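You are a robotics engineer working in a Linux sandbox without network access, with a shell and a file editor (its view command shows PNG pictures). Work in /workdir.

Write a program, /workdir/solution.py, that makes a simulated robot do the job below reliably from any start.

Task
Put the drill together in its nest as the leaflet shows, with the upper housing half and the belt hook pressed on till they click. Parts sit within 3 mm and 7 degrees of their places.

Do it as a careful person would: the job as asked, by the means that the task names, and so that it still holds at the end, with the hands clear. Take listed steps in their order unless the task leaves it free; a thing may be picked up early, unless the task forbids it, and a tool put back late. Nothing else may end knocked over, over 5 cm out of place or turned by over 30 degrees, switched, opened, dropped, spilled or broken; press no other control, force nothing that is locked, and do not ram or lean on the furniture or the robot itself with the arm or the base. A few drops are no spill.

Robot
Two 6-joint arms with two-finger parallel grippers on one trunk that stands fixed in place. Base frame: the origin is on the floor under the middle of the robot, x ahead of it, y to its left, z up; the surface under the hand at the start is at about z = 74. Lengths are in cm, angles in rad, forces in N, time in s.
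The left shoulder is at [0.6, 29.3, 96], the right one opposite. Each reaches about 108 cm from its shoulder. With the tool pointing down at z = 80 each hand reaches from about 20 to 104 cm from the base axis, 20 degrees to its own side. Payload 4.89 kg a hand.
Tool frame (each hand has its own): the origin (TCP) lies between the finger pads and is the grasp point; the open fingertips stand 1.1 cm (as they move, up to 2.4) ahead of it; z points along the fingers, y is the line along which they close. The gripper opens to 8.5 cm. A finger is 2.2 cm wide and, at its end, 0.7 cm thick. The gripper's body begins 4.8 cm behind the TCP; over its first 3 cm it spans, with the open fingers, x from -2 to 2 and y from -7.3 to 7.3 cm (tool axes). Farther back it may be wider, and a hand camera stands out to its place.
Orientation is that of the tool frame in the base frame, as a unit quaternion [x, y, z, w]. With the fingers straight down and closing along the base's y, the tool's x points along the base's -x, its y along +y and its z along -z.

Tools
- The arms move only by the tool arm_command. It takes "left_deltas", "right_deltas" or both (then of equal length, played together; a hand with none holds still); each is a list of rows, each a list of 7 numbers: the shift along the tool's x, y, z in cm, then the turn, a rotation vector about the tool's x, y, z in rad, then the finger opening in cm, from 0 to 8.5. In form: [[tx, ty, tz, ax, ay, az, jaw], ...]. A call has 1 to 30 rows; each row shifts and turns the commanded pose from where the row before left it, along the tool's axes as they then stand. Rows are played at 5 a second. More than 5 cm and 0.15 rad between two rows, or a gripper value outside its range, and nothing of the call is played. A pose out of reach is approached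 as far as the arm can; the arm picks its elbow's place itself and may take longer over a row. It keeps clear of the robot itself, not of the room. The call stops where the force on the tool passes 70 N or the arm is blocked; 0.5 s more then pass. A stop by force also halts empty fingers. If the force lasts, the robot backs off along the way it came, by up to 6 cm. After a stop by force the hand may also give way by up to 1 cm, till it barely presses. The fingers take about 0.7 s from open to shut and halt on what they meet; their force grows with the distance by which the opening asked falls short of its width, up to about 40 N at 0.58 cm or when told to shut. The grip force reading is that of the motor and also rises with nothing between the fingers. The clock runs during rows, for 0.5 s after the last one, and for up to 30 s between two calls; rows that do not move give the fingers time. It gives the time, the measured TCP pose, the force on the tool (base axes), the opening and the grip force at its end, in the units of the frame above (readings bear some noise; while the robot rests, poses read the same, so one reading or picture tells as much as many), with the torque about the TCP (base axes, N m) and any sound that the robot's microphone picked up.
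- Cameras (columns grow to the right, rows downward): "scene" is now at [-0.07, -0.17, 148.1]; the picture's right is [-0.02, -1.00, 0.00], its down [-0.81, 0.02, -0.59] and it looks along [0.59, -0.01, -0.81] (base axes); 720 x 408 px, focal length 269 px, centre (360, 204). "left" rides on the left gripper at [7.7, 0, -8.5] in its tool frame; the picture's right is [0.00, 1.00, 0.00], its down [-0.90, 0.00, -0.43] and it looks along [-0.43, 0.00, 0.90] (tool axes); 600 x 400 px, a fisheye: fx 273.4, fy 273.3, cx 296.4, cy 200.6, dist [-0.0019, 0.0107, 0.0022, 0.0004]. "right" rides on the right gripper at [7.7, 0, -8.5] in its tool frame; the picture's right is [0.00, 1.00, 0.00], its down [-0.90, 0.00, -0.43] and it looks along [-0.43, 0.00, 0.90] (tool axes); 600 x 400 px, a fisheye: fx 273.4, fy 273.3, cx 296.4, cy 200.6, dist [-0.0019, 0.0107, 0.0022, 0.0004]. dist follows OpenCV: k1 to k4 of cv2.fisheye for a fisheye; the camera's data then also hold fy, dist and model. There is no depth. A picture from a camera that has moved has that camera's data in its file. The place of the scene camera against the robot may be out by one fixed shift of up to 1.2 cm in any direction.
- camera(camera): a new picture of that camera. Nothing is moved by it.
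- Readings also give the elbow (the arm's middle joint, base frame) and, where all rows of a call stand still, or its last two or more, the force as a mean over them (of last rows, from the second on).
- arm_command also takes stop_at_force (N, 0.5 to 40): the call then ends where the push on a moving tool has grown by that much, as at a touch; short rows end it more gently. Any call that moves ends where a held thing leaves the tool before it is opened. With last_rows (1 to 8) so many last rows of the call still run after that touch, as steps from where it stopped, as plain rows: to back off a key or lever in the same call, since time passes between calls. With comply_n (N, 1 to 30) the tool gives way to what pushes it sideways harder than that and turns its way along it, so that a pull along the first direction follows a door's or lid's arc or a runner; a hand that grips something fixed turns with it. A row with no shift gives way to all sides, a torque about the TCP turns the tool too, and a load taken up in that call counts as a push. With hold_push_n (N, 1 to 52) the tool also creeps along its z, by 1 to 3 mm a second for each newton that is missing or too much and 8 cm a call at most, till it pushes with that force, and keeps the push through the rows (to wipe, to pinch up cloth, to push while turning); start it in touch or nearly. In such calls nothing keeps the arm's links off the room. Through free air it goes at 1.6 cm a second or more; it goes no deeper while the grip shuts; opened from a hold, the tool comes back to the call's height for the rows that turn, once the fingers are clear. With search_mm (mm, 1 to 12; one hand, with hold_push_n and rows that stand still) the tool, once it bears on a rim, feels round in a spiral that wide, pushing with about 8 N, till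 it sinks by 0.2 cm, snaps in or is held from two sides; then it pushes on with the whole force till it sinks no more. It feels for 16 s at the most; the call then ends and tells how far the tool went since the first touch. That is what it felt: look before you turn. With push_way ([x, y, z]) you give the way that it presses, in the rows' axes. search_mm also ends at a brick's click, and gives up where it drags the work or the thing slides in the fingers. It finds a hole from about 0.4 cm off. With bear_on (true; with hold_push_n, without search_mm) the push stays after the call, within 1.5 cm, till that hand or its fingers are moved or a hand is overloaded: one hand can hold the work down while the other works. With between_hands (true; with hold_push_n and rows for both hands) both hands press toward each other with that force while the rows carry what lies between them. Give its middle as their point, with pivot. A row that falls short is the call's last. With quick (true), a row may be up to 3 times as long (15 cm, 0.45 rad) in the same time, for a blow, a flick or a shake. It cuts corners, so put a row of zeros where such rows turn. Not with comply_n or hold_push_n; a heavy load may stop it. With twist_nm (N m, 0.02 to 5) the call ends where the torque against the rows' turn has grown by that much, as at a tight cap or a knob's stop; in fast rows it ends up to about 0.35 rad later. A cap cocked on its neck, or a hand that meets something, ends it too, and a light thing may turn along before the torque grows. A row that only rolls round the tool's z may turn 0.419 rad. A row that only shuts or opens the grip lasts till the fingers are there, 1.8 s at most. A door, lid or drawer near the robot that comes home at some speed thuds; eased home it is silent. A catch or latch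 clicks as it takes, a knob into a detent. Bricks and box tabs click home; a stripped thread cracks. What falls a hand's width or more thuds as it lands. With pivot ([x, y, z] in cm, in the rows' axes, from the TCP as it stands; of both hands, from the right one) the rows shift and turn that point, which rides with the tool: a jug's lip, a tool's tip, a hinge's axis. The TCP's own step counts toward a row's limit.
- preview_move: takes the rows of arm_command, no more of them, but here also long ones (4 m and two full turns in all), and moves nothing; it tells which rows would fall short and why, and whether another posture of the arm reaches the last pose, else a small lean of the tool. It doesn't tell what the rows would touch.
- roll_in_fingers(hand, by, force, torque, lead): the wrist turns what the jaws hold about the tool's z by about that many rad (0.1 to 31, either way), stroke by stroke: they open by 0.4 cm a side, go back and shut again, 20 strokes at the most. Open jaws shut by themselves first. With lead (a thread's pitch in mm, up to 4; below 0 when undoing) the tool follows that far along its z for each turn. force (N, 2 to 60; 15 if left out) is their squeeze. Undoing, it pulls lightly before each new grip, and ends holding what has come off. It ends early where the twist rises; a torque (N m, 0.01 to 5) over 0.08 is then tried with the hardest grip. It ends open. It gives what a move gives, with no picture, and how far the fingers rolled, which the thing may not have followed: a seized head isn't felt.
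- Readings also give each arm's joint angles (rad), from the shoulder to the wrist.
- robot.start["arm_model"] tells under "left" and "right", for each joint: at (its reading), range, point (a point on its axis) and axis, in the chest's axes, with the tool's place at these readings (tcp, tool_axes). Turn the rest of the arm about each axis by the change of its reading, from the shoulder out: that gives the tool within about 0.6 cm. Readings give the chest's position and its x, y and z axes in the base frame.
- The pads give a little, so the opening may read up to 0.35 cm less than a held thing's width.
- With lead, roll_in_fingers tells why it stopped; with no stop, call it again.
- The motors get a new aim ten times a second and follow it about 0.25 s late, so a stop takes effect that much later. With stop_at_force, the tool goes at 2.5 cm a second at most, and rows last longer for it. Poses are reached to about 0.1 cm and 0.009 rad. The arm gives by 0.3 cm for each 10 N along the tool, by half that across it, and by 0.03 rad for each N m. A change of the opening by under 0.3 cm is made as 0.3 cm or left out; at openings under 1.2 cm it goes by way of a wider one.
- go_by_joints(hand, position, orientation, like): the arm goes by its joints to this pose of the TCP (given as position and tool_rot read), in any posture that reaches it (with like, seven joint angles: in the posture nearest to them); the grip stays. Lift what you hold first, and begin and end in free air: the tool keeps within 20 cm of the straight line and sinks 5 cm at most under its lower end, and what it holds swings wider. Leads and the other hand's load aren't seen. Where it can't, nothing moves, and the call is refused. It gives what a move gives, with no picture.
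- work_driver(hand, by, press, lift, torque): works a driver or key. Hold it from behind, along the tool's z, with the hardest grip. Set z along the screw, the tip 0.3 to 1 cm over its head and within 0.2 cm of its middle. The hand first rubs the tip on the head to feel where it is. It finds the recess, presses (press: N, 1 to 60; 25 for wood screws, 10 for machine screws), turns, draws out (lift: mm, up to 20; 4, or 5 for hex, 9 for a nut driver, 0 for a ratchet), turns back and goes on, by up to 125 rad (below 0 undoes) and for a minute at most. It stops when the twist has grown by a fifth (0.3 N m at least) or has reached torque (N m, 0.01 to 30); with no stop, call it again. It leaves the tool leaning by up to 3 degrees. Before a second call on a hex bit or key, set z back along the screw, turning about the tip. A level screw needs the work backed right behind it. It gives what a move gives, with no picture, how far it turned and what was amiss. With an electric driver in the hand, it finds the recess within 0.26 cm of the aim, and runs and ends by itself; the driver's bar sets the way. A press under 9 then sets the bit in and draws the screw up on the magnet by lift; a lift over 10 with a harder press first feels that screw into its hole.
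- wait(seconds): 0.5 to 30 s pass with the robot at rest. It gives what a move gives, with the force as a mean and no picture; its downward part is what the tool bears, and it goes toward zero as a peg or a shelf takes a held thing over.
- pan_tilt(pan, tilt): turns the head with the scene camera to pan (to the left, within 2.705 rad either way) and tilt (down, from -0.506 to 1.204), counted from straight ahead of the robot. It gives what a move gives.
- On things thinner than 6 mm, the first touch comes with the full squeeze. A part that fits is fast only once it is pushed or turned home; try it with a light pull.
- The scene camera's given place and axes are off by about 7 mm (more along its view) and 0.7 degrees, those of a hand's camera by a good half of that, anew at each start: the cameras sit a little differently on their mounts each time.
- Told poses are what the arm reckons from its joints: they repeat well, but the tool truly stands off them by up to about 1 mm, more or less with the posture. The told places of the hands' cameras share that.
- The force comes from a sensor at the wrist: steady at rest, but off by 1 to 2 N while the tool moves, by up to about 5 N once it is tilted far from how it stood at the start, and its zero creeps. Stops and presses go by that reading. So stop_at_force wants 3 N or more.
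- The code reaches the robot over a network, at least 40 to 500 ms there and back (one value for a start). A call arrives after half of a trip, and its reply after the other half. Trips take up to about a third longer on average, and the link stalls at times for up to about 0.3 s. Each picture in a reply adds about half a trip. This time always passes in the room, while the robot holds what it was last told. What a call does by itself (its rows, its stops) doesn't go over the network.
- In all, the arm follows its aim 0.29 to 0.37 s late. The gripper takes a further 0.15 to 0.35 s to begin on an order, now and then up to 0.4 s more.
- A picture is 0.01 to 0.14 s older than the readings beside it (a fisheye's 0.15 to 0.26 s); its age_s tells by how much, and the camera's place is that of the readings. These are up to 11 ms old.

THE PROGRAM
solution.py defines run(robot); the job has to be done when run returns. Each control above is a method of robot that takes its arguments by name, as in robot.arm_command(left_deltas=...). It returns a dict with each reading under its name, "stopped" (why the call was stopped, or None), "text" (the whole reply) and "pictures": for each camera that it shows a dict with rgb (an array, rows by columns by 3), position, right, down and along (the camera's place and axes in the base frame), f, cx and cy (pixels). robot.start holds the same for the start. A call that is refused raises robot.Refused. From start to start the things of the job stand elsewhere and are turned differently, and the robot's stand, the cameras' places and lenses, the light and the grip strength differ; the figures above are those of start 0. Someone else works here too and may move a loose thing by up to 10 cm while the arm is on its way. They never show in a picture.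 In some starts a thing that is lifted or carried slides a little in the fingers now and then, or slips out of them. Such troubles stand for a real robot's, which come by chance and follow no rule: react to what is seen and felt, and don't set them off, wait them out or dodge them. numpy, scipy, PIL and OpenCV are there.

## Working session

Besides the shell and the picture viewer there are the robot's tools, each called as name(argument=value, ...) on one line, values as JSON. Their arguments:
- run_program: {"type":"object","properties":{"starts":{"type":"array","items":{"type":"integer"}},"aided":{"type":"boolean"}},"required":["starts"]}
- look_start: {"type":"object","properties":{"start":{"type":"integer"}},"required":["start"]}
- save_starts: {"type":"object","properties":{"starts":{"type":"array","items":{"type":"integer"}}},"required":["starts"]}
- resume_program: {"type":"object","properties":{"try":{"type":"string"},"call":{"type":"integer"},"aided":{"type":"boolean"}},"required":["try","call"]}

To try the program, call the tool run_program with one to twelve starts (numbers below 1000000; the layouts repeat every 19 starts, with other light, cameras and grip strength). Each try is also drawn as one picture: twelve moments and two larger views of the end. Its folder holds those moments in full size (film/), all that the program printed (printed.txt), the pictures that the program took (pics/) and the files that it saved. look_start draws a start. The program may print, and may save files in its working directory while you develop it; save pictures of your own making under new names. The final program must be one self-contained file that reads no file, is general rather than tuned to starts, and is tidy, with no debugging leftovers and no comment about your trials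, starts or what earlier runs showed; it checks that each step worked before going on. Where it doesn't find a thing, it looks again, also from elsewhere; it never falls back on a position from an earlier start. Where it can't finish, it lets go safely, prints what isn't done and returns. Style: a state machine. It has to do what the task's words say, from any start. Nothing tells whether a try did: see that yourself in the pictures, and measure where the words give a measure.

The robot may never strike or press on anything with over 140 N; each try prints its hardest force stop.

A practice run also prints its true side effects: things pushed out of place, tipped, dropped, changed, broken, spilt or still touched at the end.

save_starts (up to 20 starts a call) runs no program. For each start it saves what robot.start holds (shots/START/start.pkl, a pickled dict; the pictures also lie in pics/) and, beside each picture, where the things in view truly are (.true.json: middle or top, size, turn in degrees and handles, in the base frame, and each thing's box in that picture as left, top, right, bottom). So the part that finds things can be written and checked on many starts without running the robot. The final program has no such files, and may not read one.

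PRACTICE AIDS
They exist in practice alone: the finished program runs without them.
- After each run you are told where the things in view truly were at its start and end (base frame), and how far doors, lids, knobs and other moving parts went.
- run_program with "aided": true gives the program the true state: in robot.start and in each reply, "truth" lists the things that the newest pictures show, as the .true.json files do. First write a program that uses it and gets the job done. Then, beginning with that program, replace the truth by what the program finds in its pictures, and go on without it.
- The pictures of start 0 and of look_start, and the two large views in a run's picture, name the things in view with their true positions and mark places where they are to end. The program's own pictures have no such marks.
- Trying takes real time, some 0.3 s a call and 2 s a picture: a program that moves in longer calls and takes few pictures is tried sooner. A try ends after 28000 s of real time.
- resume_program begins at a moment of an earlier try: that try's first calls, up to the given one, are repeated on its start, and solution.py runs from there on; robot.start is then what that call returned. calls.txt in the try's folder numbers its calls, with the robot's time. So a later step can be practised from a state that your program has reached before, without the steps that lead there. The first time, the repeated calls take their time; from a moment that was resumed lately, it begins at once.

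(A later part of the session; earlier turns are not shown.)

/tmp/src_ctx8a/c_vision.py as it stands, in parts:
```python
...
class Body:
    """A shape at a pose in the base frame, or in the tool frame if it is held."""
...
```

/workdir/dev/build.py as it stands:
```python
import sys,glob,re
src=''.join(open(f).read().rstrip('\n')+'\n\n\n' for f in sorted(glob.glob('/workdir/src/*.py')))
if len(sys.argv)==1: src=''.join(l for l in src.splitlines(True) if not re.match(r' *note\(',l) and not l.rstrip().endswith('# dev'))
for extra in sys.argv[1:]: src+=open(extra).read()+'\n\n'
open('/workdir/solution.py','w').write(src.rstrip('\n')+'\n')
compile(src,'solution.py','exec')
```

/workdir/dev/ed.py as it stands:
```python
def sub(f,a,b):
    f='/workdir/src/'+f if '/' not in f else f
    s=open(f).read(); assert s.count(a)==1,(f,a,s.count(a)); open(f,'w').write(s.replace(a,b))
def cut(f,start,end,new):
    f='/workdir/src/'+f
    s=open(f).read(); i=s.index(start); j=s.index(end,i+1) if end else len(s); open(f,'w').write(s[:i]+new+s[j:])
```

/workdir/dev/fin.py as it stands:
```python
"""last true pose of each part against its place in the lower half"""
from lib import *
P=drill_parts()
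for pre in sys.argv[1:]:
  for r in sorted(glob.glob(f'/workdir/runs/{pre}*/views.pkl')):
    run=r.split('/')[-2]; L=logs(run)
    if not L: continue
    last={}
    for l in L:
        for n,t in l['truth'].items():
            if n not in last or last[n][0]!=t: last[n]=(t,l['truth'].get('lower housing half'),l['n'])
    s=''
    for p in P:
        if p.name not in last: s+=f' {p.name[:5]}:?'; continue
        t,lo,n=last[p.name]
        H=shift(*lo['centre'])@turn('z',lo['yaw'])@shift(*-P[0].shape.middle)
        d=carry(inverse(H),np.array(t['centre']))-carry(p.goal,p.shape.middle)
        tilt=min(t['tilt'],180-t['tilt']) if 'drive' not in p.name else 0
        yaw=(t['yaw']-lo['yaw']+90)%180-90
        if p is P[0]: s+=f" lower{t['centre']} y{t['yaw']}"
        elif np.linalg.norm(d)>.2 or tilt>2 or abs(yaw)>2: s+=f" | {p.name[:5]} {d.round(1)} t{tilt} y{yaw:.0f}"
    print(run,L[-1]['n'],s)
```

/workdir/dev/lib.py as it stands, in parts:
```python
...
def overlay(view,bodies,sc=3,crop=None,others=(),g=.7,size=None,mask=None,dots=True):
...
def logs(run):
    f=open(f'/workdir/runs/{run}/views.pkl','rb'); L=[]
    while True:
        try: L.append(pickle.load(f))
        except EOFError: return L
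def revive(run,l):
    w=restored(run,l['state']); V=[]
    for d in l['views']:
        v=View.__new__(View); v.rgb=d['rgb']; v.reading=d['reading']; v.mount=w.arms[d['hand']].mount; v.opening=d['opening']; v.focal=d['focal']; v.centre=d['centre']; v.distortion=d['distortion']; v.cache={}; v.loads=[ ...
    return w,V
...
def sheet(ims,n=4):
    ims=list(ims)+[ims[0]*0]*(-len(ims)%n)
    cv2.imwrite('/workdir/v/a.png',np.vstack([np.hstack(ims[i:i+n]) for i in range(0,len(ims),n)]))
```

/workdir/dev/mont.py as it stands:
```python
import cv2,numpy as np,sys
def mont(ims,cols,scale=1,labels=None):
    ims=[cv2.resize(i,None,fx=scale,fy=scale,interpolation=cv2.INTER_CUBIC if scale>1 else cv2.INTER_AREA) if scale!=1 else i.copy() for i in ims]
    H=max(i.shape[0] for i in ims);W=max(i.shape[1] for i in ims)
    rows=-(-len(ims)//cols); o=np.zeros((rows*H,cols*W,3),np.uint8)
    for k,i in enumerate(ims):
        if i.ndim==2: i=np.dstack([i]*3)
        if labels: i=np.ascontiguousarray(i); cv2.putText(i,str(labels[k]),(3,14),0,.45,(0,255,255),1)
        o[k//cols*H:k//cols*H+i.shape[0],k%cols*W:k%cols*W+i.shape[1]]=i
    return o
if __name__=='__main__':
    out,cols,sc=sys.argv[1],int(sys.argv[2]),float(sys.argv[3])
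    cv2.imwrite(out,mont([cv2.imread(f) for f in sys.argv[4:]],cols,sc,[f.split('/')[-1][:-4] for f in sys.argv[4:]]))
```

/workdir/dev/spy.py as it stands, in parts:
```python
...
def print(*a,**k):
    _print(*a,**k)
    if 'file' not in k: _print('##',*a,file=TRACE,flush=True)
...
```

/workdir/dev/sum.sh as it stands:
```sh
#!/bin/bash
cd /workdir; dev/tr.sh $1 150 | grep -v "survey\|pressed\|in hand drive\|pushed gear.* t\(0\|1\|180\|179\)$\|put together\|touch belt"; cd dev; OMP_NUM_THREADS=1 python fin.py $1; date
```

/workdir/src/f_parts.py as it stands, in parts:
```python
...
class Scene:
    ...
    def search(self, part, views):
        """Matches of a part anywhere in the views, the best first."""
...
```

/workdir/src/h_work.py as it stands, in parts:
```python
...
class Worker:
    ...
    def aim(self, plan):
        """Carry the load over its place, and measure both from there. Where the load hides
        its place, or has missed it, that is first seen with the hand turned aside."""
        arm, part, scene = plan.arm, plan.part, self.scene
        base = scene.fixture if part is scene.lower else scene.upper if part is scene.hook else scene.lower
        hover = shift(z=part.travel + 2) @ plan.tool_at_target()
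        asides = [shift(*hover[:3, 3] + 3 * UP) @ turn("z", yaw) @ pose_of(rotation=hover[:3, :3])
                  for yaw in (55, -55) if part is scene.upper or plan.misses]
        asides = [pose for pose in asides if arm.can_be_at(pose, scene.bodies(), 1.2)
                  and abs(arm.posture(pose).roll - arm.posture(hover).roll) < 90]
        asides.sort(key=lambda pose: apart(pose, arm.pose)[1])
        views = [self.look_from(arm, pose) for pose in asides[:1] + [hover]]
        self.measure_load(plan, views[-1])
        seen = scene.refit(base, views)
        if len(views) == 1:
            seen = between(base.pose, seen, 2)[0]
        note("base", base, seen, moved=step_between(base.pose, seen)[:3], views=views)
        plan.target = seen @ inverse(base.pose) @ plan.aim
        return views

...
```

```bash
cd /workdir; sed -n '/choose upper/,$p' runs/049_start231/trace.txt | cut -c1-220 | tail -45; echo; sed -n '/choose gear/,/choose revers/p' runs/049_start224/trace.txt | cut -c1-200
```

```text
294 seat motor off=[0.03 0.03 0.03] angle=0.30 q=0.75 q2=0.75 | e-t[-0.04  0.    0.01] t0
294 seat termina off=[-0.03  0.04  0.02] angle=0.97 q=0.49 q2=0.49 | e-t[ 0.06 -0.02  0.02] t0
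294 seat lamp off=[ 0.01 -0.01  0.02] angle=0.65 q=0.38 q2=0.38 | e-t[-0.02  0.05  0.02] t0
294 seat gear off=[-0.01 -0.1  -0.02] angle=0.25 q=0.66 q2=0.66 | e-t[-0.09  0.01 -0.02] t0
294 seat reversi off=[-0.01  0.04 -0.07] angle=0.75 q=0.54 q2=0.54 | e-t[-0.05  0.01 -0.07] t1
299 measure upper quality=1.00 edges=0.77 share=0.99 | e-t[0.01 0.03 0.07] t0
301 relook upper distance=0.03 angle=0.08 quality=1.10 share=0.99 | e-t[-0.01  0.05  0.07] t0
305 grasp upper miss=[ 0.03  0.   -0.02] width=4.25 want=4.26 force=36.20
308 in hand upper moved=[-0.01 -0.01  0.11] turned=[0.1 0.4 0.1] quality=0.75 | e-t[ 0.02  0.06 -0.01] t0
312 in hand upper moved=[-0. -0.  0.] turned=[ 0.  -0.1  0.1] quality=0.74 | e-t[-0.02  0.01  0.  ] t0
312 base lower moved=[0.06 0.32 0.  ] | e-t[-0.11  0.39 -0.07] t0
314 entry upper miss=[0.02 0.04 0.04]
315 touch upper left=0.54 stopped=True force=[-0.9 -1.3  0.6]
315 prepress upper
   NEW 317 {'heard': 'snap'}
317 pressed upper left=0.09 clicked=True
   NEW 318 {'heard': 'pop'}
325 seat upper off=[-0.1   0.04  0.07] angle=0.32 q=0.63 q2=0.63 | e-t[-0.03  0.08  0.04] t0
## upper housing half: in place
## A catch has sprung open.
   NEW 332 {'heard': 'snap'}
339 seat upper off=[-0.06  0.02  0.09] angle=0.51 q=0.63 q2=0.63 | e-t[-0.04  0.05  0.07] t0
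## upper housing half: in place
339 choose belt
343 measure belt quality=0.79 edges=0.46 share=1.00 | e-t[-0.    0.07 -0.06] t0
345 relook belt distance=0.05 angle=0.68 quality=0.87 share=1.00 | e-t[ 0.04  0.04 -0.06] t0
352 grasp belt miss=[0.01 0.07 0.05] width=5.72 want=5.72 force=30.90
356 in hand belt moved=[-0.    0.   -0.06] turned=[-0. -0. -0.] quality=0.61 | e-t[-0.04  0.03  0.03] t1
361 entry belt miss=[-0.07  0.01 -0.02]
362 touch belt left=0.13 stopped=True force=[ 0.2 -0.4  0.9]
366 choose belt
371 measure belt quality=0.93 edges=0.64 share=1.00 | e-t[-0.02  0.02 -0.04] t0
373 relook belt distance=0.05 angle=0.05 quality=1.05 share=1.00 | e-t[-0.04 -0.02 -0.04] t0
380 grasp belt miss=[ 0.05 -0.01  0.02] width=1.69 want=1.68 force=30.50
384 in hand belt moved=[-0.    0.   -0.05] turned=[ 0.  0. -0.] quality=0.59 | e-t[-0.06  0.02  0.02] t1
384 base upper moved=[-0.03 -0.02 -0.  ] | e-t[-0.07  0.03  0.07] t0
387 entry belt miss=[ 0.04 -0.03  0.03]
388 touch belt left=0.37 stopped=True force=[-0.2  0.8  0.3]
388 prepress belt
   NEW 390 {'heard': 'snap'}
390 pressed belt left=-0.31 clicked=True
398 seat belt off=[0.   0.01 0.05] angle=1.06 q=0.59 q2=0.59 | e-t[-0.01  0.01 -0.  ] t0
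## belt hook: in place
## The drill is put together.
PROF RSS 457 find_bench=[7, 18, 6, 2] survey=[6, 43, 18, 8] search=[59, 67, 16, 8] inspect=[24, 179, 55, 24] take=[14, 223, 116, 15] put_in=[8, 224, 94, 11] check=[1, 111, 46, 22] straighten=[0, 19, 10, 1] look_inside=[1

308 choose gear
312 measure gear quality=0.89 edges=0.53 share=1.00 | e-t[ 0.1   0.05 -0.02] t0
314 relook gear distance=0.01 angle=0.33 quality=0.94 share=0.99 | e-t[ 0.09  0.06 -0.02] t0
321 grasp gear miss=[ 0.01 -0.04 -0.02] width=0.91 want=0.90 force=33.50
325 in hand gear moved=[0.   0.   0.06] turned=[0. 0. 0.] quality=0.50 | e-t[0.04 0.13 0.07] t3
329 entry gear miss=[ 0.06  0.   -0.  ]
330 touch gear left=0.09 stopped=True force=[0.1 0.3 1.1]
334 choose gear
339 measure gear quality=0.99 edges=0.63 share=1.00 | e-t[ 0.16  0.12 -0.05] t0
341 relook gear distance=0.05 angle=0.20 quality=1.09 share=1.00 | e-t[ 0.15  0.07 -0.05] t0
349 grasp gear miss=[ 0.05 -0.01 -0.07] width=2.39 want=2.35 force=27.50
   STOP 352 stopped in row 18 (left hand): the held thing left the tool; the commanded pose is now the measured one
## PUT_IN: the left hand did not get to [70.  2. 85.]
355 choose gear
365 measure gear quality=0.40 edges=0.28 share=0.60 | e-t[-0.54 -0.99 -2.52] t164
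369 measure gear quality=0.56 edges=0.40 share=0.95 | e-t[0.23 0.11 0.08] t164
369 choose gear
373 measure gear quality=0.57 edges=0.46 share=0.87 | e-t[0.16 0.11 0.09] t164
375 relook gear distance=0.02 angle=0.54 quality=0.74 share=0.81 | e-t[0.13 0.11 0.09] t164
380 grasp gear miss=[ 0.05  0.03 -0.04] width=2.39 want=2.35 force=27.60
384 in hand gear moved=[ 0.   -0.   -0.01] turned=[ 0.  0. -0.] quality=0.73 | e-t[0.11 0.11 0.06] t174
384 base lower moved=[ 0.08 -0.02  0.  ] | e-t[ 0.02  0.16 -0.07] t0
389 entry gear miss=[0.04 0.06 0.  ]
390 touch gear left=0.08 stopped=True force=[-0.1  0.8  0.8]
401 pushed gear at=[0.05 1.11 2.92] force=[ 0.5  0.4 -0.3] | e-t[0.18 0.1  0.08] t180
409 seat gear off=[ 0.04 -0.11  0.03] angle=0.45 q=0.62 q2=0.62 | e-t[0.06 0.05 0.04] t180
## gear selector: in place
409 choose reversi
```

```bash
cd /workdir; cat > dev/t78.py <<'E'
import glob,re,numpy as np
np.set_printoptions(precision=2,suppress=True,linewidth=160)
vec=lambda k,l: np.array(re.search(k+r'\[([^\]]*)\]',l).group(1).split(),float)
R=[]
for f in sorted(glob.glob('/workdir/runs/0[34]*/trace.txt')):
    L=open(f).read().split('\n'); last=None
    for i,l in enumerate(L):
        if ' base lower' in l and 'in hand upper' in L[i-1] and 'e-t' in l:
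            m,e=vec('moved=',l),vec('e-t',l)
            ih=vec('e-t',L[i-1]) if 'e-t' in L[i-1] else np.zeros(3)
            t=[x for x in L[i:i+6] if 'touch upper' in x]
            left=float(re.search(r'left=(\S+)',t[0]).group(1)) if t else np.nan
            pop=any('pop' in x for x in L[i:i+14])
            print(f.split('/')[-2],'moved',m[:2],'err',e[:2],'prior err',(e-m)[:2],'inhand',ih[:2],'left',left,'POP'*pop) if np.linalg.norm(m[:2])>.12 or left>.35 or pop else 0
            R.append(np.r_[m[:2],e[:2],ih[:2]])
R=np.array(R); m,e,ih=R[:,:2],R[:,2:4],R[:,4:]
print(len(R))
for n,x in (('refit',e),('prior',e-m),('half',e-m/2)):
    d=x-ih; print(n,'mean',d.mean(0),'sd',d.std(0),'max',abs(d).max(0))
E
python dev/t78.py
```

```text
031_start93 moved [0.14 0.11] err [0.03 0.12] prior err [-0.11  0.01] inhand [0.28 0.04] left 0.13 
032_start46 moved [0.04 0.02] err [-0.11 -0.07] prior err [-0.15 -0.09] inhand [ 0.1  -0.01] left 0.74 
032_start46 moved [0.15 0.04] err [ 0.   -0.05] prior err [-0.15 -0.09] inhand [ 0.04 -0.04] left 0.12 
035_start60 moved [0.07 0.04] err [-0.05  0.04] prior err [-0.12  0.  ] inhand [0.02 0.03] left 0.87 
049_start224 moved [ 0.17 -0.04] err [0.03 0.14] prior err [-0.14  0.18] inhand [0.1  0.11] left 0.13 
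049_start231 moved [0.06 0.32] err [-0.11  0.39] prior err [-0.17  0.07] inhand [-0.02  0.01] left 0.54 POP
48
refit mean [-0.11  0.03] sd [0.05 0.08] max [0.25 0.38]
prior mean [-0.14  0.01] sd [0.06 0.06] max [0.39 0.17]
half mean [-0.12  0.02] sd [0.05 0.06] max [0.32 0.22]
```

```bash
cd /workdir; python - <<'E'
import sys; sys.path.insert(0,'dev')
from ed import *
sub('h_work.py',"        if len(views) == 1:\n            seen = between","        if len(views) == 1 or not plan.misses:\n            seen = between")
E
python dev/build.py dev/spy.py; md5sum solution.py
```

```text
a21f14398e742b1af55c6dca699d1072  solution.py
```

run_program(starts=[226,227,228,229,230], aided=true)

```text
start 226: the program ran to its end; ended at 797 s after 348 calls; force stops 0; side effects: none; picture: runs/050_start226/film.png
truly, at the start (base frame, cm): lower housing half middle [45.4, 19.9, 75.9], turned 132.0 degrees; drive unit middle [46.9, -21.2, 76.5], turned -105.0 degrees; speed trigger middle [66.6, -42.4, 74.9], turned 58.0 degrees; motor controller middle [79.4, 13.5, 74.9], turned -139.0 degrees; terminal block middle [58.9, -36.7, 76.0], turned -176.0 degrees; lamp module middle [77.1, -37.3, 74.9], turned -162.0 degrees; gear selector middle [51.7, 1.0, 74.5], turned 82.0 degrees; reversing bar middle [56.5, -33.5, 77.4], turned -90.0 degrees; upper housing half middle [73.2, 43.9, 76.3], turned 60.0 degrees; belt hook middle [49.6, 42.3, 74.7], turned -170.0 degrees
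truly, at the end (base frame, cm): lower housing half middle [64.9, 8.8, 77.1], turned -90.0 degrees; drive unit middle [71.8, 3.6, 78.8], turned -90.0 degrees; speed trigger middle [66.5, 8.4, 78.8], turned -90.0 degrees; terminal block middle [56.2, 9.4, 78.8], turned -90.0 degrees; reversing bar middle [68.8, 9.2, 78.8], turned -90.0 degrees; upper housing half middle [64.8, 8.8, 81.1], turned -90.0 degrees; belt hook middle [58.1, 8.8, 83.5], turned -90.0 degrees
lower housing half: in place
drive unit: in place
speed trigger: in place
motor controller: in place
terminal block: in place
lamp module: in place
gear selector: in place
reversing bar: in place
upper housing half: in place
belt hook: in place
The drill is put together.

start 227: the program ran to its end; ended at 788 s after 320 calls; force stops 0; side effects: none; picture: runs/050_start227/film.png
truly, at the start (base frame, cm): lower housing half middle [54.4, 13.2, 76.1], turned -109.0 degrees; drive unit middle [62.3, -51.6, 76.5], turned -168.0 degrees; speed trigger middle [65.9, -24.5, 75.1], turned -176.0 degrees; motor controller middle [79.9, -42.2, 74.9], turned -168.0 degrees; terminal block middle [46.5, -36.4, 75.4], turned -140.0 degrees; lamp module middle [47.0, 0.8, 74.9], turned 51.0 degrees; gear selector middle [57.7, -20.2, 75.5], turned 37.0 degrees; reversing bar middle [56.5, -43.5, 77.4], turned -90.0 degrees; upper housing half middle [63.8, 42.4, 76.3], turned 45.0 degrees; belt hook middle [70.4, 10.2, 74.7], turned -22.0 degrees
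truly, at the end (base frame, cm): lower housing half middle [65.0, -1.2, 77.1], turned -90.0 degrees; drive unit middle [71.8, -6.6, 78.7], turned -90.0 degrees; speed trigger middle [66.7, -1.6, 78.8], turned -90.0 degrees; terminal block middle [56.3, -0.5, 78.8], turned -90.0 degrees; gear selector middle [74.9, -3.1, 78.8], turned -92.0 degrees; reversing bar middle [68.9, -0.9, 78.8], turned -90.0 degrees; upper housing half middle [64.9, -1.2, 81.1], turned -90.0 degrees; belt hook middle [58.2, -1.2, 83.5], turned -90.0 degrees
lower housing half: in place
drive unit: in place
speed trigger: in place
motor controller: in place
terminal block: in place
lamp module: in place
gear selector: in place
reversing bar: in place
upper housing half: in place
belt hook: in place
The drill is put together.

start 228: the program ran to its end; ended at 844 s after 350 calls; force stops 0; side effects: none; picture: runs/050_start228/film.png
truly, at the start (base frame, cm): lower housing half middle [59.4, 13.0, 76.3], turned -90.0 degrees; drive unit middle [49.8, -16.3, 77.2], turned -21.0 degrees; speed trigger middle [62.7, -53.9, 74.9], turned -33.0 degrees; motor controller middle [43.0, -45.5, 74.9], turned 87.0 degrees; terminal block middle [45.0, -38.0, 75.4], turned -113.0 degrees; lamp module middle [65.2, -15.5, 75.7], turned 62.0 degrees; gear selector middle [62.1, -34.9, 74.9], turned -101.0 degrees; reversing bar middle [51.5, -48.5, 77.4], turned -90.0 degrees; upper housing half middle [57.6, 33.5, 76.3], turned -169.0 degrees; belt hook middle [43.9, 22.6, 74.7], turned -178.0 degrees
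truly, at the end (base frame, cm): lower housing half middle [59.9, -6.2, 77.1], turned -90.0 degrees; drive unit middle [66.8, -11.5, 78.7], turned -90.0 degrees; speed trigger middle [61.6, -6.6, 78.8], turned -90.0 degrees; terminal block middle [51.2, -5.6, 78.8], turned -90.0 degrees; reversing bar middle [63.9, -5.8, 78.8], turned -90.0 degrees; upper housing half middle [59.8, -6.2, 81.1], turned -90.0 degrees; belt hook middle [53.2, -6.2, 83.5], turned -90.0 degrees
lower housing half: in place
drive unit: in place
speed trigger: in place
motor controller: in place
terminal block: in place
lamp module: in place
gear selector: in place
reversing bar: in place
upper housing half: in place
belt hook: in place
The drill is put together.

start 229: the program ran to its end; ended at 1092 s after 455 calls; force stops 0; side effects: none; picture: runs/050_start229/film.png
truly, at the start (base frame, cm): lower housing half middle [79.4, 28.0, 76.3], turned -90.0 degrees; drive unit middle [70.6, -3.4, 77.3], turned -176.0 degrees; speed trigger middle [84.8, -5.5, 75.7], turned 128.0 degrees; motor controller middle [69.0, -11.6, 75.5], turned -51.0 degrees; terminal block middle [81.2, -18.3, 74.6], turned 69.0 degrees; gear selector middle [77.1, -20.6, 75.1], turned -6.0 degrees; reversing bar middle [71.5, -33.5, 77.4], turned -90.0 degrees; upper housing half middle [83.8, 47.6, 76.3], turned -119.0 degrees; belt hook middle [58.6, 16.8, 74.7], turned 10.0 degrees
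truly, at the end (base frame, cm): lower housing half middle [80.0, 8.7, 77.1], turned -91.0 degrees; drive unit middle [86.8, 3.4, 78.8], turned -90.0 degrees; speed trigger middle [81.6, 8.2, 78.8], turned -91.0 degrees; terminal block middle [71.3, 9.4, 78.8], turned 89.0 degrees; gear selector middle [89.8, 6.7, 78.8], turned -91.0 degrees; reversing bar middle [83.9, 9.0, 78.8], turned -91.0 degrees; upper housing half middle [79.9, 8.7, 81.2], turned -91.0 degrees; belt hook middle [73.2, 8.7, 83.5], turned -91.0 degrees
lower housing half: in place
drive unit: in place
TAKE: the fingers did not close on the speed trigger
speed trigger: in place
motor controller: in place
terminal block: in place
lamp module: in place
gear selector: in place
reversing bar: in place
upper housing half: in place
belt hook: in place
The drill is put together.

start 230: the program ran to its end; ended at 1003 s after 427 calls; force stops 0; side effects: none; picture: runs/050_start230/film.png
truly, at the start (base frame, cm): lower housing half middle [59.4, 28.0, 76.3], turned -90.0 degrees; drive unit middle [53.2, 1.1, 77.3], turned 6.0 degrees; speed trigger middle [41.2, -9.7, 74.9], turned 0.0 degrees; motor controller middle [47.3, -30.5, 75.2], turned -109.0 degrees; terminal block middle [61.3, -16.7, 74.6], turned -71.0 degrees; lamp module middle [64.9, -34.7, 74.5], turned -94.0 degrees; gear selector middle [81.2, -23.4, 74.9], turned 10.0 degrees; reversing bar middle [51.5, -33.5, 77.4], turned -90.0 degrees; upper housing half middle [65.1, 54.3, 76.3], turned 141.0 degrees; belt hook middle [47.9, 47.6, 74.7], turned 113.0 degrees; leaflet middle [82.4, 5.4, 87.3], turned -87.0 degrees
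truly, at the end (base frame, cm): lower housing half middle [60.0, 8.7, 77.1], turned -90.0 degrees; drive unit middle [66.8, 3.5, 78.7], turned -90.0 degrees; speed trigger middle [61.7, 8.3, 78.8], turned -90.0 degrees; terminal block middle [51.2, 9.3, 78.8], turned 90.0 degrees; reversing bar middle [64.0, 9.0, 78.8], turned -90.0 degrees; upper housing half middle [59.9, 8.7, 81.2], turned -90.0 degrees; belt hook middle [53.2, 8.7, 83.5], turned -90.0 degrees
lower housing half: in place
drive unit: in place
speed trigger: in place
motor controller: in place
terminal block: in place
lamp module: in place
gear selector: in place
reversing bar: in place
upper housing half: in place
belt hook: in place
The drill is put together.
```

```bash
cd /workdir; dev/sum.sh 050; for r in 049_start223 050_start229; do grep -B4 -A4 "did not close" runs/$r/trace.txt | cut -c1-170; done
```

```text
050_start226
 80 seat drive off=[-0.18  0.02  0.02] angle=0.27 q=0.65 q2=0.65 | e-t[-0.09  0.16 -0.03] t0
282 seat drive off=[-0.18 -0.01  0.03] angle=0.21 q=0.66 q2=0.66 | e-t[-0.14  0.17 -0.02] t1
050_start227
050_start228
050_start229
115 measure motor quality=0.54 edges=0.30 share=1.00 | e-t[0.06 0.02 0.01] t0
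117 relook drive distance=0.03 angle=0.18 quality=0.82 share=1.00 | e-t[ 0.32  0.08 -0.08] t3
## TAKE: the fingers did not close on the speed trigger
155 measure speed quality=-0.47 edges=0.00 share=1.00 | e-t[-6.3  -2.57  1.69] t0
293 measure gear quality=0.92 edges=0.54 share=1.00 | e-t[-0.04  0.07  0.37] t90
295 relook gear distance=0.07 angle=0.27 quality=0.89 share=1.00 | e-t[-0.05  0.01  0.37] t90
306 in hand gear moved=[-0.03 -0.   -0.05] turned=[ 0.  0. -0.] quality=0.46 | e-t[-0.3  -0.26  0.05] t3
371 in hand reversi moved=[-0.06 -0.   -0.21] turned=[ 0.  0. -0.] quality=0.44 | e-t[-0.06  0.08  0.18] t1
376 touch reversi left=2.22 stopped=True force=[ 0.8  0.7 -0.2]
377 search reversi off=[-0.35 -0.22  0.12] 
389 seat drive off=[-0.21  0.06 -0.04] angle=0.55 q=0.62 q2=0.62 | e-t[-0.05  0.31 -0.08] t3
414 touch upper left=0.21 stopped=True force=[ 0.5 -0.4  1.7]
050_start230
260 measure gear quality=0.30 edges=0.31 share=1.00 | e-t[-3.71  6.31  0.31] t90
364 seat drive off=[-0.19  0.01 -0.02] angle=0.12 q=0.65 q2=0.65 | e-t[0.12 0.1  0.03] t12
050_start226 347  lower[64.9, 8.8, 77.1] y-90.0 | gear  [-0.  -0.2 -0.1] t0 y-1
050_start227 319  lower[65.0, -1.2, 77.1] y-90.0 | drive [ 0.2 -0.1 -0.1] t0 y0
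050_start228 349  lower[59.9, -6.2, 77.1] y-90.0
050_start229 454  lower[80.0, 8.7, 77.1] y-91.0
050_start230 426  lower[60.0, 8.7, 77.1] y-90.0 | drive [ 0.  -0.2 -0.1] t0 y0 | lamp  [-0.1 -0.2 -0.1] t0 y-1 | gear  [ 0.1 -0.2 -0.1] t0 y0
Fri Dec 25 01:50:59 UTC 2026
127 choose speed
131 measure speed quality=0.87 edges=0.52 share=1.00 | e-t[ 0.02 -0.06  0.05] t0
133 relook speed distance=0.05 angle=0.01 quality=0.95 share=1.00 | e-t[ 0.07 -0.08  0.05] t0
138 grasp speed miss=[-0.02 -0.04  0.05] width=1.72 want=2.64 force=0.10
## TAKE: the fingers did not close on the speed trigger
141 choose speed
146 measure speed quality=-0.47 edges=0.00 share=1.00 | e-t[1.73 8.97 1.72] t0
146 choose speed
156 measure speed quality=0.93 edges=0.59 share=1.00 | e-t[ 0.03 -0.14  0.05] t0
137 choose speed
141 measure speed quality=0.97 edges=0.61 share=1.00 | e-t[0.02 0.08 0.05] t0
143 relook speed distance=0.02 angle=0.07 quality=1.04 share=1.00 | e-t[0.02 0.06 0.05] t0
147 grasp speed miss=[-0.03  0.01  0.05] width=1.76 want=2.64 force=0.20
## TAKE: the fingers did not close on the speed trigger
150 choose speed
155 measure speed quality=-0.47 edges=0.00 share=1.00 | e-t[-6.3  -2.57  1.69] t0
155 choose speed
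163 measure speed quality=0.98 edges=0.60 share=1.00 | e-t[0.08 0.14 0.07] t0
```

run_program(starts=[232,233,234,235,236], aided=true)

```text
start 232: the program ran to its end; ended at 834 s after 375 calls; force stops 0; side effects: none; picture: runs/051_start232/film.png
truly, at the start (base frame, cm): lower housing half middle [73.9, 13.9, 75.9], turned -88.0 degrees; drive unit middle [64.4, -11.1, 76.7], turned 154.0 degrees; speed trigger middle [66.7, -31.4, 75.1], turned 128.0 degrees; motor controller middle [80.3, -4.9, 75.7], turned 105.0 degrees; terminal block middle [71.2, -51.6, 75.4], turned -163.0 degrees; lamp module middle [79.1, 3.6, 75.7], turned -37.0 degrees; gear selector middle [88.2, -32.0, 75.5], turned -162.0 degrees; reversing bar middle [71.5, -43.5, 77.4], turned -90.0 degrees; upper housing half middle [92.4, 40.8, 76.3], turned 5.0 degrees; belt hook middle [88.1, 24.9, 74.7], turned 88.0 degrees
truly, at the end (base frame, cm): lower housing half middle [80.0, -1.2, 77.1], turned -90.0 degrees; drive unit middle [86.8, -6.4, 78.7], turned -90.0 degrees; speed trigger middle [81.6, -1.6, 78.8], turned -90.0 degrees; terminal block middle [71.3, -0.5, 78.8], turned -90.0 degrees; reversing bar middle [83.9, -0.8, 78.8], turned -90.0 degrees; upper housing half middle [79.9, -1.2, 81.1], turned -90.0 degrees; belt hook middle [73.2, -1.2, 83.5], turned -90.0 degrees
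lower housing half: in place
drive unit: in place
speed trigger: in place
motor controller: in place
terminal block: in place
lamp module: in place
gear selector: in place
reversing bar: in place
upper housing half: in place
belt hook: in place
The drill is put together.

start 233: the program ran to its end; ended at 848 s after 358 calls; force stops 0; side effects: none; picture: runs/051_start233/film.png
truly, at the start (base frame, cm): lower housing half middle [63.8, 18.8, 76.2], turned -177.0 degrees; drive unit middle [87.0, -27.8, 77.6], turned -90.0 degrees; speed trigger middle [60.0, -37.8, 74.9], turned -16.0 degrees; motor controller middle [87.7, -4.9, 75.7], turned -127.0 degrees; terminal block middle [47.9, -18.0, 75.4], turned -30.0 degrees; lamp module middle [82.6, -43.6, 74.9], turned 34.0 degrees; gear selector middle [76.2, -11.9, 75.7], turned 131.0 degrees; reversing bar middle [71.5, -38.5, 77.4], turned -90.0 degrees; upper housing half middle [85.9, 43.2, 76.3], turned 13.0 degrees; belt hook middle [64.3, 4.0, 74.7], turned -61.0 degrees
truly, at the end (base frame, cm): lower housing half middle [80.0, 3.8, 77.1], turned -90.0 degrees; drive unit middle [86.9, -1.5, 78.8], turned -90.0 degrees; speed trigger middle [81.6, 3.3, 78.8], turned -90.0 degrees; terminal block middle [71.2, 4.4, 78.8], turned -90.0 degrees; gear selector middle [89.8, 1.9, 78.8], turned -90.0 degrees; reversing bar middle [84.0, 4.2, 78.8], turned -90.0 degrees; upper housing half middle [79.9, 3.8, 81.1], turned -90.0 degrees; belt hook middle [73.2, 3.8, 83.5], turned -90.0 degrees
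lower housing half: in place
drive unit: in place
speed trigger: in place
motor controller: in place
terminal block: in place
lamp module: in place
gear selector: in place
reversing bar: in place
upper housing half: in place
belt hook: in place
The drill is put together.

start 234: the program ran to its end; ended at 1145 s after 470 calls; force stops 0; side effects: none; picture: runs/051_start234/film.png
truly, at the start (base frame, cm): lower housing half middle [59.4, 3.0, 76.3], turned -90.0 degrees; drive unit middle [73.7, -65.8, 76.5], turned -142.0 degrees; speed trigger middle [46.2, -11.3, 75.3], turned 135.0 degrees; motor controller middle [47.8, -55.9, 75.2], turned 8.0 degrees; terminal block middle [55.9, -23.9, 76.2], turned -126.0 degrees; lamp module middle [69.9, -18.0, 75.7], turned 88.0 degrees; gear selector middle [60.9, -31.6, 75.7], turned -40.0 degrees; reversing bar middle [51.5, -58.5, 77.4], turned -90.0 degrees; upper housing half middle [51.8, 28.7, 76.3], turned 176.0 degrees; belt hook middle [73.7, -10.4, 74.7], turned 165.0 degrees; leaflet middle [88.0, -14.5, 87.3], turned -90.0 degrees
truly, at the end (base frame, cm): lower housing half middle [60.0, -16.2, 77.1], turned -90.0 degrees; drive unit middle [66.8, -21.6, 78.8], turned -91.0 degrees; speed trigger middle [61.7, -16.6, 78.8], turned -90.0 degrees; terminal block middle [51.3, -15.6, 78.8], turned -90.0 degrees; gear selector middle [69.9, -18.0, 78.8], turned -90.0 degrees; reversing bar middle [64.0, -15.8, 78.8], turned -90.0 degrees; upper housing half middle [59.9, -16.2, 81.1], turned -90.0 degrees; belt hook middle [53.2, -16.2, 83.5], turned -90.0 degrees
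lower housing half: in place
TAKE: the drive unit did not come up
TAKE: the drive unit did not come up
drive unit: in place
speed trigger: in place
motor controller: in place
terminal block: in place
lamp module: in place
gear selector: in place
reversing bar: in place
upper housing half: in place
belt hook: in place
The drill is put together.

start 235: the program ran to its end; ended at 1096 s after 441 calls; force stops 0; side effects: none; picture: runs/051_start235/film.png
truly, at the start (base frame, cm): lower housing half middle [63.8, 18.7, 76.3], turned -86.0 degrees; drive unit middle [77.0, -22.8, 77.6], turned -90.0 degrees; speed trigger middle [72.5, 0.0, 75.7], turned 38.0 degrees; motor controller middle [68.8, 6.9, 75.7], turned -22.0 degrees; terminal block middle [60.5, -39.3, 74.6], turned -27.0 degrees; lamp module middle [64.1, 7.9, 75.7], turned -54.0 degrees; gear selector middle [49.2, -16.6, 74.9], turned -160.0 degrees; reversing bar middle [61.5, -33.5, 77.4], turned -90.0 degrees; upper housing half middle [67.4, 54.2, 76.3], turned -84.0 degrees; belt hook middle [59.2, 32.1, 74.7], turned 155.0 degrees
truly, at the end (base frame, cm): lower housing half middle [70.0, 8.8, 77.1], turned -90.0 degrees; drive unit middle [76.8, 3.6, 78.8], turned -90.0 degrees; speed trigger middle [71.6, 8.4, 78.8], turned -90.0 degrees; terminal block middle [61.2, 9.5, 78.8], turned -90.0 degrees; reversing bar middle [74.0, 9.2, 78.8], turned -90.0 degrees; upper housing half middle [69.9, 8.8, 81.1], turned -90.0 degrees; belt hook middle [63.2, 8.8, 83.5], turned -90.0 degrees
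lower housing half: in place
drive unit: in place
TAKE: the fingers did not close on the speed trigger
speed trigger: in place
motor controller: in place
terminal block: in place
lamp module: in place
gear selector: in place
reversing bar: in place
upper housing half: in place
belt hook: in place
The drill is put together.

start 236: the program ran to its end; ended at 800 s after 343 calls; force stops 0; side effects: none; picture: runs/051_start236/film.png
truly, at the start (base frame, cm): lower housing half middle [74.4, 28.0, 76.3], turned -90.0 degrees; drive unit middle [91.2, -22.8, 76.5], turned 0.0 degrees; speed trigger middle [52.0, -3.3, 74.9], turned 59.0 degrees; motor controller middle [57.5, -1.6, 74.9], turned -13.0 degrees; terminal block middle [88.4, -11.3, 75.4], turned -103.0 degrees; lamp module middle [95.3, -17.8, 74.9], turned 136.0 degrees; gear selector middle [68.4, -16.6, 75.5], turned -176.0 degrees; reversing bar middle [66.5, -33.5, 77.4], turned -90.0 degrees; upper housing half middle [63.0, 52.3, 76.3], turned -151.0 degrees; belt hook middle [59.2, 6.8, 74.7], turned 59.0 degrees
truly, at the end (base frame, cm): lower housing half middle [75.0, 8.7, 77.1], turned -91.0 degrees; drive unit middle [81.8, 3.4, 78.8], turned -90.0 degrees; speed trigger middle [76.7, 8.3, 78.8], turned -91.0 degrees; terminal block middle [66.3, 9.4, 78.8], turned -91.0 degrees; gear selector middle [84.8, 6.8, 78.8], turned -91.0 degrees; reversing bar middle [78.9, 9.1, 78.8], turned -91.0 degrees; upper housing half middle [74.9, 8.7, 81.1], turned -91.0 degrees; belt hook middle [68.2, 8.8, 83.5], turned -91.0 degrees
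lower housing half: in place
drive unit: in place
speed trigger: in place
motor controller: in place
terminal block: in place
lamp module: in place
gear selector: in place
reversing bar: in place
upper housing half: in place
belt hook: in place
The drill is put together.
```

```bash
cd /workdir; dev/sum.sh 051
```

```text
051_start232
312 seat lamp off=[ 0.01 -0.01  0.01] angle=0.56 q=0.34 q2=0.34 | e-t[ 0.02 -0.13  0.  ] t0
051_start233
 26 measure motor quality=0.13 edges=0.08 share=1.00 | e-t[-48.98 -31.3   -0.  ] t0
 37 relook motor distance=0.18 angle=0.09 quality=0.53 share=0.92 | e-t[ 0.18 -0.18 -0.03] t0
279 in hand reversi moved=[-0.04  0.   -0.18] turned=[-0.  0.  0.] quality=0.44 | e-t[-0.09 -0.12  0.18] t0
051_start234
 26 measure lamp quality=-0.04 edges=0.03 share=0.05 | e-t[7.2  3.24 0.02] t0
 30 measure lamp quality=0.80 edges=0.47 share=0.65 | e-t[-16.45   6.75  -0.09] t0
 34 measure lamp quality=0.67 edges=0.35 share=0.65 | e-t[-16.61   6.55  -0.77] t0
 38 measure lamp quality=0.72 edges=0.42 share=0.66 | e-t[-16.4    6.59   0.03] t0
 40 relook speed distance=0.05 angle=0.47 quality=0.49 share=0.97 | e-t[ 0.03 -0.1  -0.  ] t20
100 in hand termina moved=[-0.    0.    0.41] turned=[-0. -0. -0.] quality=0.71 | e-t[ 0.11 -0.1  -0.05] t0
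   STOP 153 stopped in row 5 (right hand): the held thing left the tool
## TAKE: the drive unit did not come up
   STOP 176 stopped in row 4 (right hand): the held thing left the tool
## TAKE: the drive unit did not come up
261 in hand motor moved=[-0.    0.    0.23] turned=[ 0. -0.  0.] quality=0.66 | e-t[ 0.07 -0.1  -0.09] t1
426 in hand upper moved=[ 0.02 -0.13  0.18] turned=[0.3 0.3 3. ] quality=0.77 | e-t[-0.03 -0.01 -0.05] t1
456 in hand belt moved=[-0.   0.   0.3] turned=[-0.  0. -0.] quality=0.39 | e-t[-0.01 -0.09 -0.03] t4
051_start235
## TAKE: the fingers did not close on the speed trigger
164 measure speed quality=-0.47 edges=0.01 share=1.00 | e-t[  1.52 -10.11   1.74] t0
366 touch reversi left=-0.23 stopped=False force=[-2.  -1.4  5.5]
051_start236
 41 in hand lower moved=[ 0.02 -0.13 -0.2 ] turned=[-0.   1.   2.9] quality=0.66 | e-t[-0.02  0.08  0.03] t1
255 in hand reversi moved=[-0.    0.   -0.28] turned=[-0.  0.  0.] quality=0.50 | e-t[-0.22  0.12  0.31] t1
258 touch reversi left=2.39 stopped=True force=[-0.5  0.4  0. ]
259 search reversi off=[-0.12  0.01  0.32] 
264 in hand reversi moved=[ 0.   -0.    0.29] turned=[ 0. -0. -0.] quality=0.52 | e-t[-0.17  0.04  0.03] t1
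051_start232 374  lower[80.0, -1.2, 77.1] y-90.0
051_start233 357  lower[80.0, 3.8, 77.1] y-90.0 | speed [ 0.1 -0.2 -0.1] t0 y0 | lamp  [-0.1 -0.2 -0.1] t0 y0 | gear  [-0.  -0.2 -0.1] t0 y0
051_start234 469  lower[60.0, -16.2, 77.1] y-90.0 | drive [ 0.2 -0.2 -0. ] t0 y-1
051_start235 440  lower[70.0, 8.8, 77.1] y-90.0
051_start236 342  lower[75.0, 8.7, 77.1] y-91.0 | rever [-0.1 -0.2 -0.1] t0 y0
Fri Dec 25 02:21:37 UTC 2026
```

```bash
cd /workdir; sed -n 1,110p runs/051_start234/trace.txt | cut -c1-160
```

```text
 18 survey lower quality=0.86 merits=[119.78  56.85] | e-t[-0.03 -0.05 -0.09] t0
 18 survey upper quality=0.91 merits=[108.11] | e-t[ 0.01 -0.06  0.07] t0
 18 survey drive quality=0.81 merits=[55.23] | e-t[ 0.26 -0.01 -0.09] t149
 18 survey termina quality=0.81 merits=[9.35] | e-t[-0.   -0.08 -0.  ] t0
 18 survey gear quality=0.78 merits=[3.44] | e-t[-0.   -0.09 -0.05] t0
 18 survey speed quality=0.72 merits=[9.42] | e-t[-0.01 -0.06 -0.06] t20
 18 survey reversi quality=0.60 merits=[2.05] | e-t[ 0.08 -0.15 -0.05] t0
 18 survey belt quality=0.78 merits=[9.36 1.25] | e-t[ 0.03 -0.04 -0.03] t0
 18 survey motor quality=0.46 merits=[5.85 0.16] | e-t[-0.16 -0.31 -0.31] t25
 18 survey lamp quality=0.58 merits=[2.34 1.41] | e-t[ 0.01 -0.01  0.01] t0
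 18 choose reversi
 22 measure reversi quality=0.68 edges=0.33 share=0.88 | e-t[ 0.06 -0.13 -0.04] t0
 22 choose lamp
 26 measure lamp quality=-0.04 edges=0.03 share=0.05 | e-t[7.2  3.24 0.02] t0
 30 measure lamp quality=0.80 edges=0.47 share=0.65 | e-t[-16.45   6.75  -0.09] t0
 30 choose lamp
 34 measure lamp quality=0.67 edges=0.35 share=0.65 | e-t[-16.61   6.55  -0.77] t0
 34 measure speed quality=0.68 edges=0.45 share=1.00 | e-t[-0.   -0.07 -0.03] t20
 38 measure speed quality=0.74 edges=0.50 share=1.00 | e-t[ 0.02 -0.05 -0.06] t20
 38 measure lamp quality=0.72 edges=0.42 share=0.66 | e-t[-16.4    6.59   0.03] t0
 40 relook speed distance=0.05 angle=0.47 quality=0.49 share=0.97 | e-t[ 0.03 -0.1  -0.  ] t20
 44 grasp speed miss=[0.04 0.07 0.02] width=2.73 want=2.64 force=34.90
 48 in hand speed moved=[-0.  0.  0.] turned=[ 0.  0. -0.] quality=0.65 | e-t[ 0.01 -0.14  0.01] t2
 51 entry speed miss=[ 0.02 -0.02 -0.02]
 52 touch speed left=0.13 stopped=True force=[-0.1  0.4  1.5]
 56 choose lamp
 64 measure lamp quality=0.79 edges=0.49 share=0.94 | e-t[ 0.09 -0.12  0.01] t0
 64 choose lamp
 68 measure lamp quality=0.81 edges=0.52 share=1.00 | e-t[ 0.07 -0.13  0.01] t0
 70 relook lamp distance=0.02 angle=0.84 quality=0.61 share=0.40 | e-t[ 0.06 -0.14  0.01] t0
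 74 grasp lamp miss=[ 0.01 -0.05  0.03] width=1.40 want=1.35 force=38.60
 78 in hand lamp moved=[0.   0.   0.01] turned=[-0. -0.  0.] quality=0.43 | e-t[ 0.06 -0.05 -0.03] t1
 80 entry lamp miss=[ 0.01  0.   -0.01]
 81 touch lamp left=-0.04 stopped=True force=[0.5 0.1 1.1]
 85 choose termina
 90 measure termina quality=0.88 edges=0.51 share=1.00 | e-t[-0.05 -0.08 -0.03] t0
 92 relook termina distance=0.06 angle=0.64 quality=1.06 share=1.00 | e-t[ 0.01 -0.11 -0.03] t0
 96 grasp termina miss=[ 0.06 -0.01 -0.  ] width=3.60 want=3.52 force=35.10
100 in hand termina moved=[-0.    0.    0.41] turned=[-0. -0. -0.] quality=0.71 | e-t[ 0.11 -0.1  -0.05] t0
104 entry termina miss=[ 0.03  0.05 -0.  ]
105 touch termina left=-0.06 stopped=True force=[ 0.5 -0.4  0.8]
109 choose lower
113 measure lower quality=0.94 edges=0.65 share=1.00 | e-t[-0.07 -0.07 -0.06] t0
115 relook lower distance=0.04 angle=0.09 quality=0.91 share=0.92 | e-t[-0.04 -0.03  0.01] t0
123 grasp lower miss=[-0.    0.01  0.02] width=4.28 want=4.26 force=33.90
126 in hand lower moved=[-0.    0.01  0.09] turned=[ 0.3  0.2 -0. ] quality=0.66 | e-t[-0.06 -0.01 -0.06] t1
128 in hand lower moved=[ 0.  0. -0.] turned=[ 0.2 -0.2 -0. ] quality=0.64 | e-t[-0.03 -0.04  0.03] t1
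128 base nest moved=[0.   0.02 0.  ]
130 entry lower miss=[ 0.03  0.03 -0.02]
131 touch lower left=0.03 stopped=True force=[ 0.2 -0.2  1.5]
139 seat lower off=[ 0.04 -0.    0.03] angle=0.30 q=0.84 q2=0.84 | e-t[-0.08 -0.09 -0.04] t0
## lower housing half: in place
139 choose drive
144 measure drive quality=0.83 edges=0.55 share=1.00 | e-t[ 0.21 -0.03 -0.11] t149
146 relook drive distance=0.02 angle=0.03 quality=0.86 share=1.00 | e-t[ 0.19 -0.04 -0.06] t149
151 grasp drive miss=[-0.05  0.03 -0.  ] width=4.43 want=4.50 force=40.40
   STOP 153 stopped in row 5 (right hand): the held thing left the tool; the commanded pose is now the measured one
## TAKE: the drive unit did not come up
156 choose drive
165 measure drive quality=0.82 edges=0.55 share=1.00 | e-t[ 0.13  0.04 -0.07] t140
165 choose drive
169 measure drive quality=0.81 edges=0.53 share=1.00 | e-t[ 0.14  0.02 -0.07] t140
171 relook drive distance=0.00 angle=0.17 quality=0.69 share=1.00 | e-t[ 0.15  0.01 -0.06] t140
175 grasp drive miss=[-0.04 -0.03  0.01] width=4.50 want=4.50 force=40.30
   STOP 176 stopped in row 4 (right hand): the held thing left the tool; the commanded pose is now the measured one
## TAKE: the drive unit did not come up
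179 choose drive
188 measure drive quality=0.84 edges=0.52 share=1.00 | e-t[ 0.21  0.07 -0.05] t139
188 choose drive
192 measure drive quality=0.85 edges=0.53 share=1.00 | e-t[ 0.2   0.06 -0.04] t139
194 relook drive distance=0.04 angle=0.03 quality=0.83 share=1.00 | e-t[ 0.16  0.06 -0.02] t139
198 grasp drive miss=[-0.01  0.01 -0.  ] width=4.50 want=4.50 force=32.20
201 in hand drive moved=[-0.03  0.01  0.08] turned=[ 0.  -0.4  0.1] quality=0.55 | e-t[ 0.2   0.01 -0.06] t139
203 in hand drive moved=[-0.    0.01 -0.01] turned=[-0.  -0.   0.1] quality=0.49 | e-t[0.03 0.14 0.01] t139
203 base lower moved=[ 0.03 -0.01 -0.  ] | e-t[-0.06 -0.09 -0.07] t0
208 entry drive miss=[ 0.06 -0.03  0.  ]
209 touch drive left=-0.32 stopped=False force=[ 0.   0.2 -5.9]
217 seat drive off=[ 0.04 -0.03 -0.01] angle=0.11 q=0.54 q2=0.54 | e-t[ 0.05  0.14 -0.06] t139
## drive unit: in place
217 choose speed
222 measure speed quality=0.97 edges=0.61 share=1.00 | e-t[ 0.07 -0.07  0.08] t0
224 relook speed distance=0.03 angle=0.02 quality=1.00 share=1.00 | e-t[ 0.06 -0.1   0.08] t0
228 grasp speed miss=[-0.03  0.01 -0.02] width=2.73 want=2.64 force=34.60
232 in hand speed moved=[-0.    0.    0.02] turned=[0. 0. 0.] quality=0.64 | e-t[ 0.03 -0.13  0.1 ] t1
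232 base lower moved=[-0.01 -0.    0.  ] | e-t[-0.03 -0.05 -0.07] t0
234 entry speed miss=[-0.03 -0.01  0.  ]
235 touch speed left=0.12 stopped=True force=[0.6 0.  1.7]
243 seat speed off=[-0.02 -0.03  0.12] angle=0.78 q=0.70 q2=0.70 | e-t[-0.02 -0.04  0.14] t0
## speed trigger: in place
243 choose motor
248 measure motor quality=0.76 edges=0.48 share=1.00 | e-t[-0.03 -0.16 -0.02] t25
248 measure reversi quality=0.65 edges=0.34 share=0.88 | e-t[-0.01 -0.09 -0.05] t0
250 relook motor distance=0.07 angle=0.55 quality=0.75 share=1.00 | e-t[ 0.04 -0.16  0.  ] t25
257 grasp motor miss=[-0.04  0.01  0.04] width=2.01 want=2.00 force=33.10
261 in hand motor moved=[-0.    0.    0.23] turned=[ 0. -0.  0.] quality=0.66 | e-t[ 0.07 -0.1  -0.09] t1
261 base lower moved=[ 0.    0.01 -0.  ] | e-t[-0.07 -0.03 -0.07] t0
262 entry motor miss=[ 0.02 -0.01 -0.03]
263 touch motor left=-0.03 stopped=True force=[-0.2  0.   1.8]
271 seat motor off=[ 0.01 -0.03 -0.02] angle=0.49 q=0.71 q2=0.71 | e-t[ 0.01 -0.1  -0.04] t0
## motor controller: in place
271 choose termina
275 measure termina quality=0.97 edges=0.58 share=1.00 | e-t[-0.06 -0.01 -0.02] t0
278 relook termina distance=0.06 angle=1.54 quality=1.15 share=1.00 | e-t[-0.08 -0.06 -0.02] t0
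283 grasp termina miss=[-0.05  0.03 -0.02] width=1.27 want=1.26 force=34.30
287 in hand termina moved=[ 0.   -0.    0.07] turned=[-0. -0. -0.] quality=0.53 | e-t[ 0.03 -0.14 -0.02] t1
287 base lower moved=[-0.   -0.02  0.  ] | e-t[-0.04 -0.05 -0.07] t0
293 entry termina miss=[ 0.06 -0.04 -0.05]
294 touch termina left=-0.04 stopped=True force=[ 0.2 -0.2  1.5]
302 seat termina off=[0.03 0.03 0.05] angle=1.49 q=0.64 q2=0.64 | e-t[-0.02 -0.09  0.05] t0
## terminal block: in place
```

```bash
cd /workdir/dev; export OMP_NUM_THREADS=1 OPENBLAS_NUM_THREADS=1; cat > t79.py <<'E'
from lib import *
run='051_start234'; ims=[]
for l in logs(run):
    if l['tag']=='measure' and l['name']=='lamp module' and l['n'] in (30,34,38):
        w,V=revive(run,l); p=w.scene.parts[5]; print(l['n'],l['pose'][:3,3],[ (q.name[:7],q.found) for q in w.scene.parts])
        ims+=[overlay(v,[Body(p.shape,l['pose'])],crop=(l['pose'][:3,3],5),size=400) for v in V]
sheet(ims,3)
E
python t79.py
```

```text
30 [ 47.05 -11.95  75.61] [('lower h', True), ('drive u', True), ('speed t', True), ('motor c', True), ('termina', True), ('lamp mo', True), ('gear se', True), ('reversi', True), ('upper h', True), ('belt ho', True)]
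34 [ 46.89 -12.15  74.93] [('lower h', True), ('drive u', True), ('speed t', True), ('motor c', True), ('termina', True), ('lamp mo', True), ('gear se', True), ('reversi', True), ('upper h', True), ('belt ho', True)]
38 [ 47.1  -12.11  75.73] [('lower h', True), ('drive u', True), ('speed t', True), ('motor c', True), ('termina', True), ('lamp mo', True), ('gear se', True), ('reversi', True), ('upper h', True), ('belt ho', True)]
```

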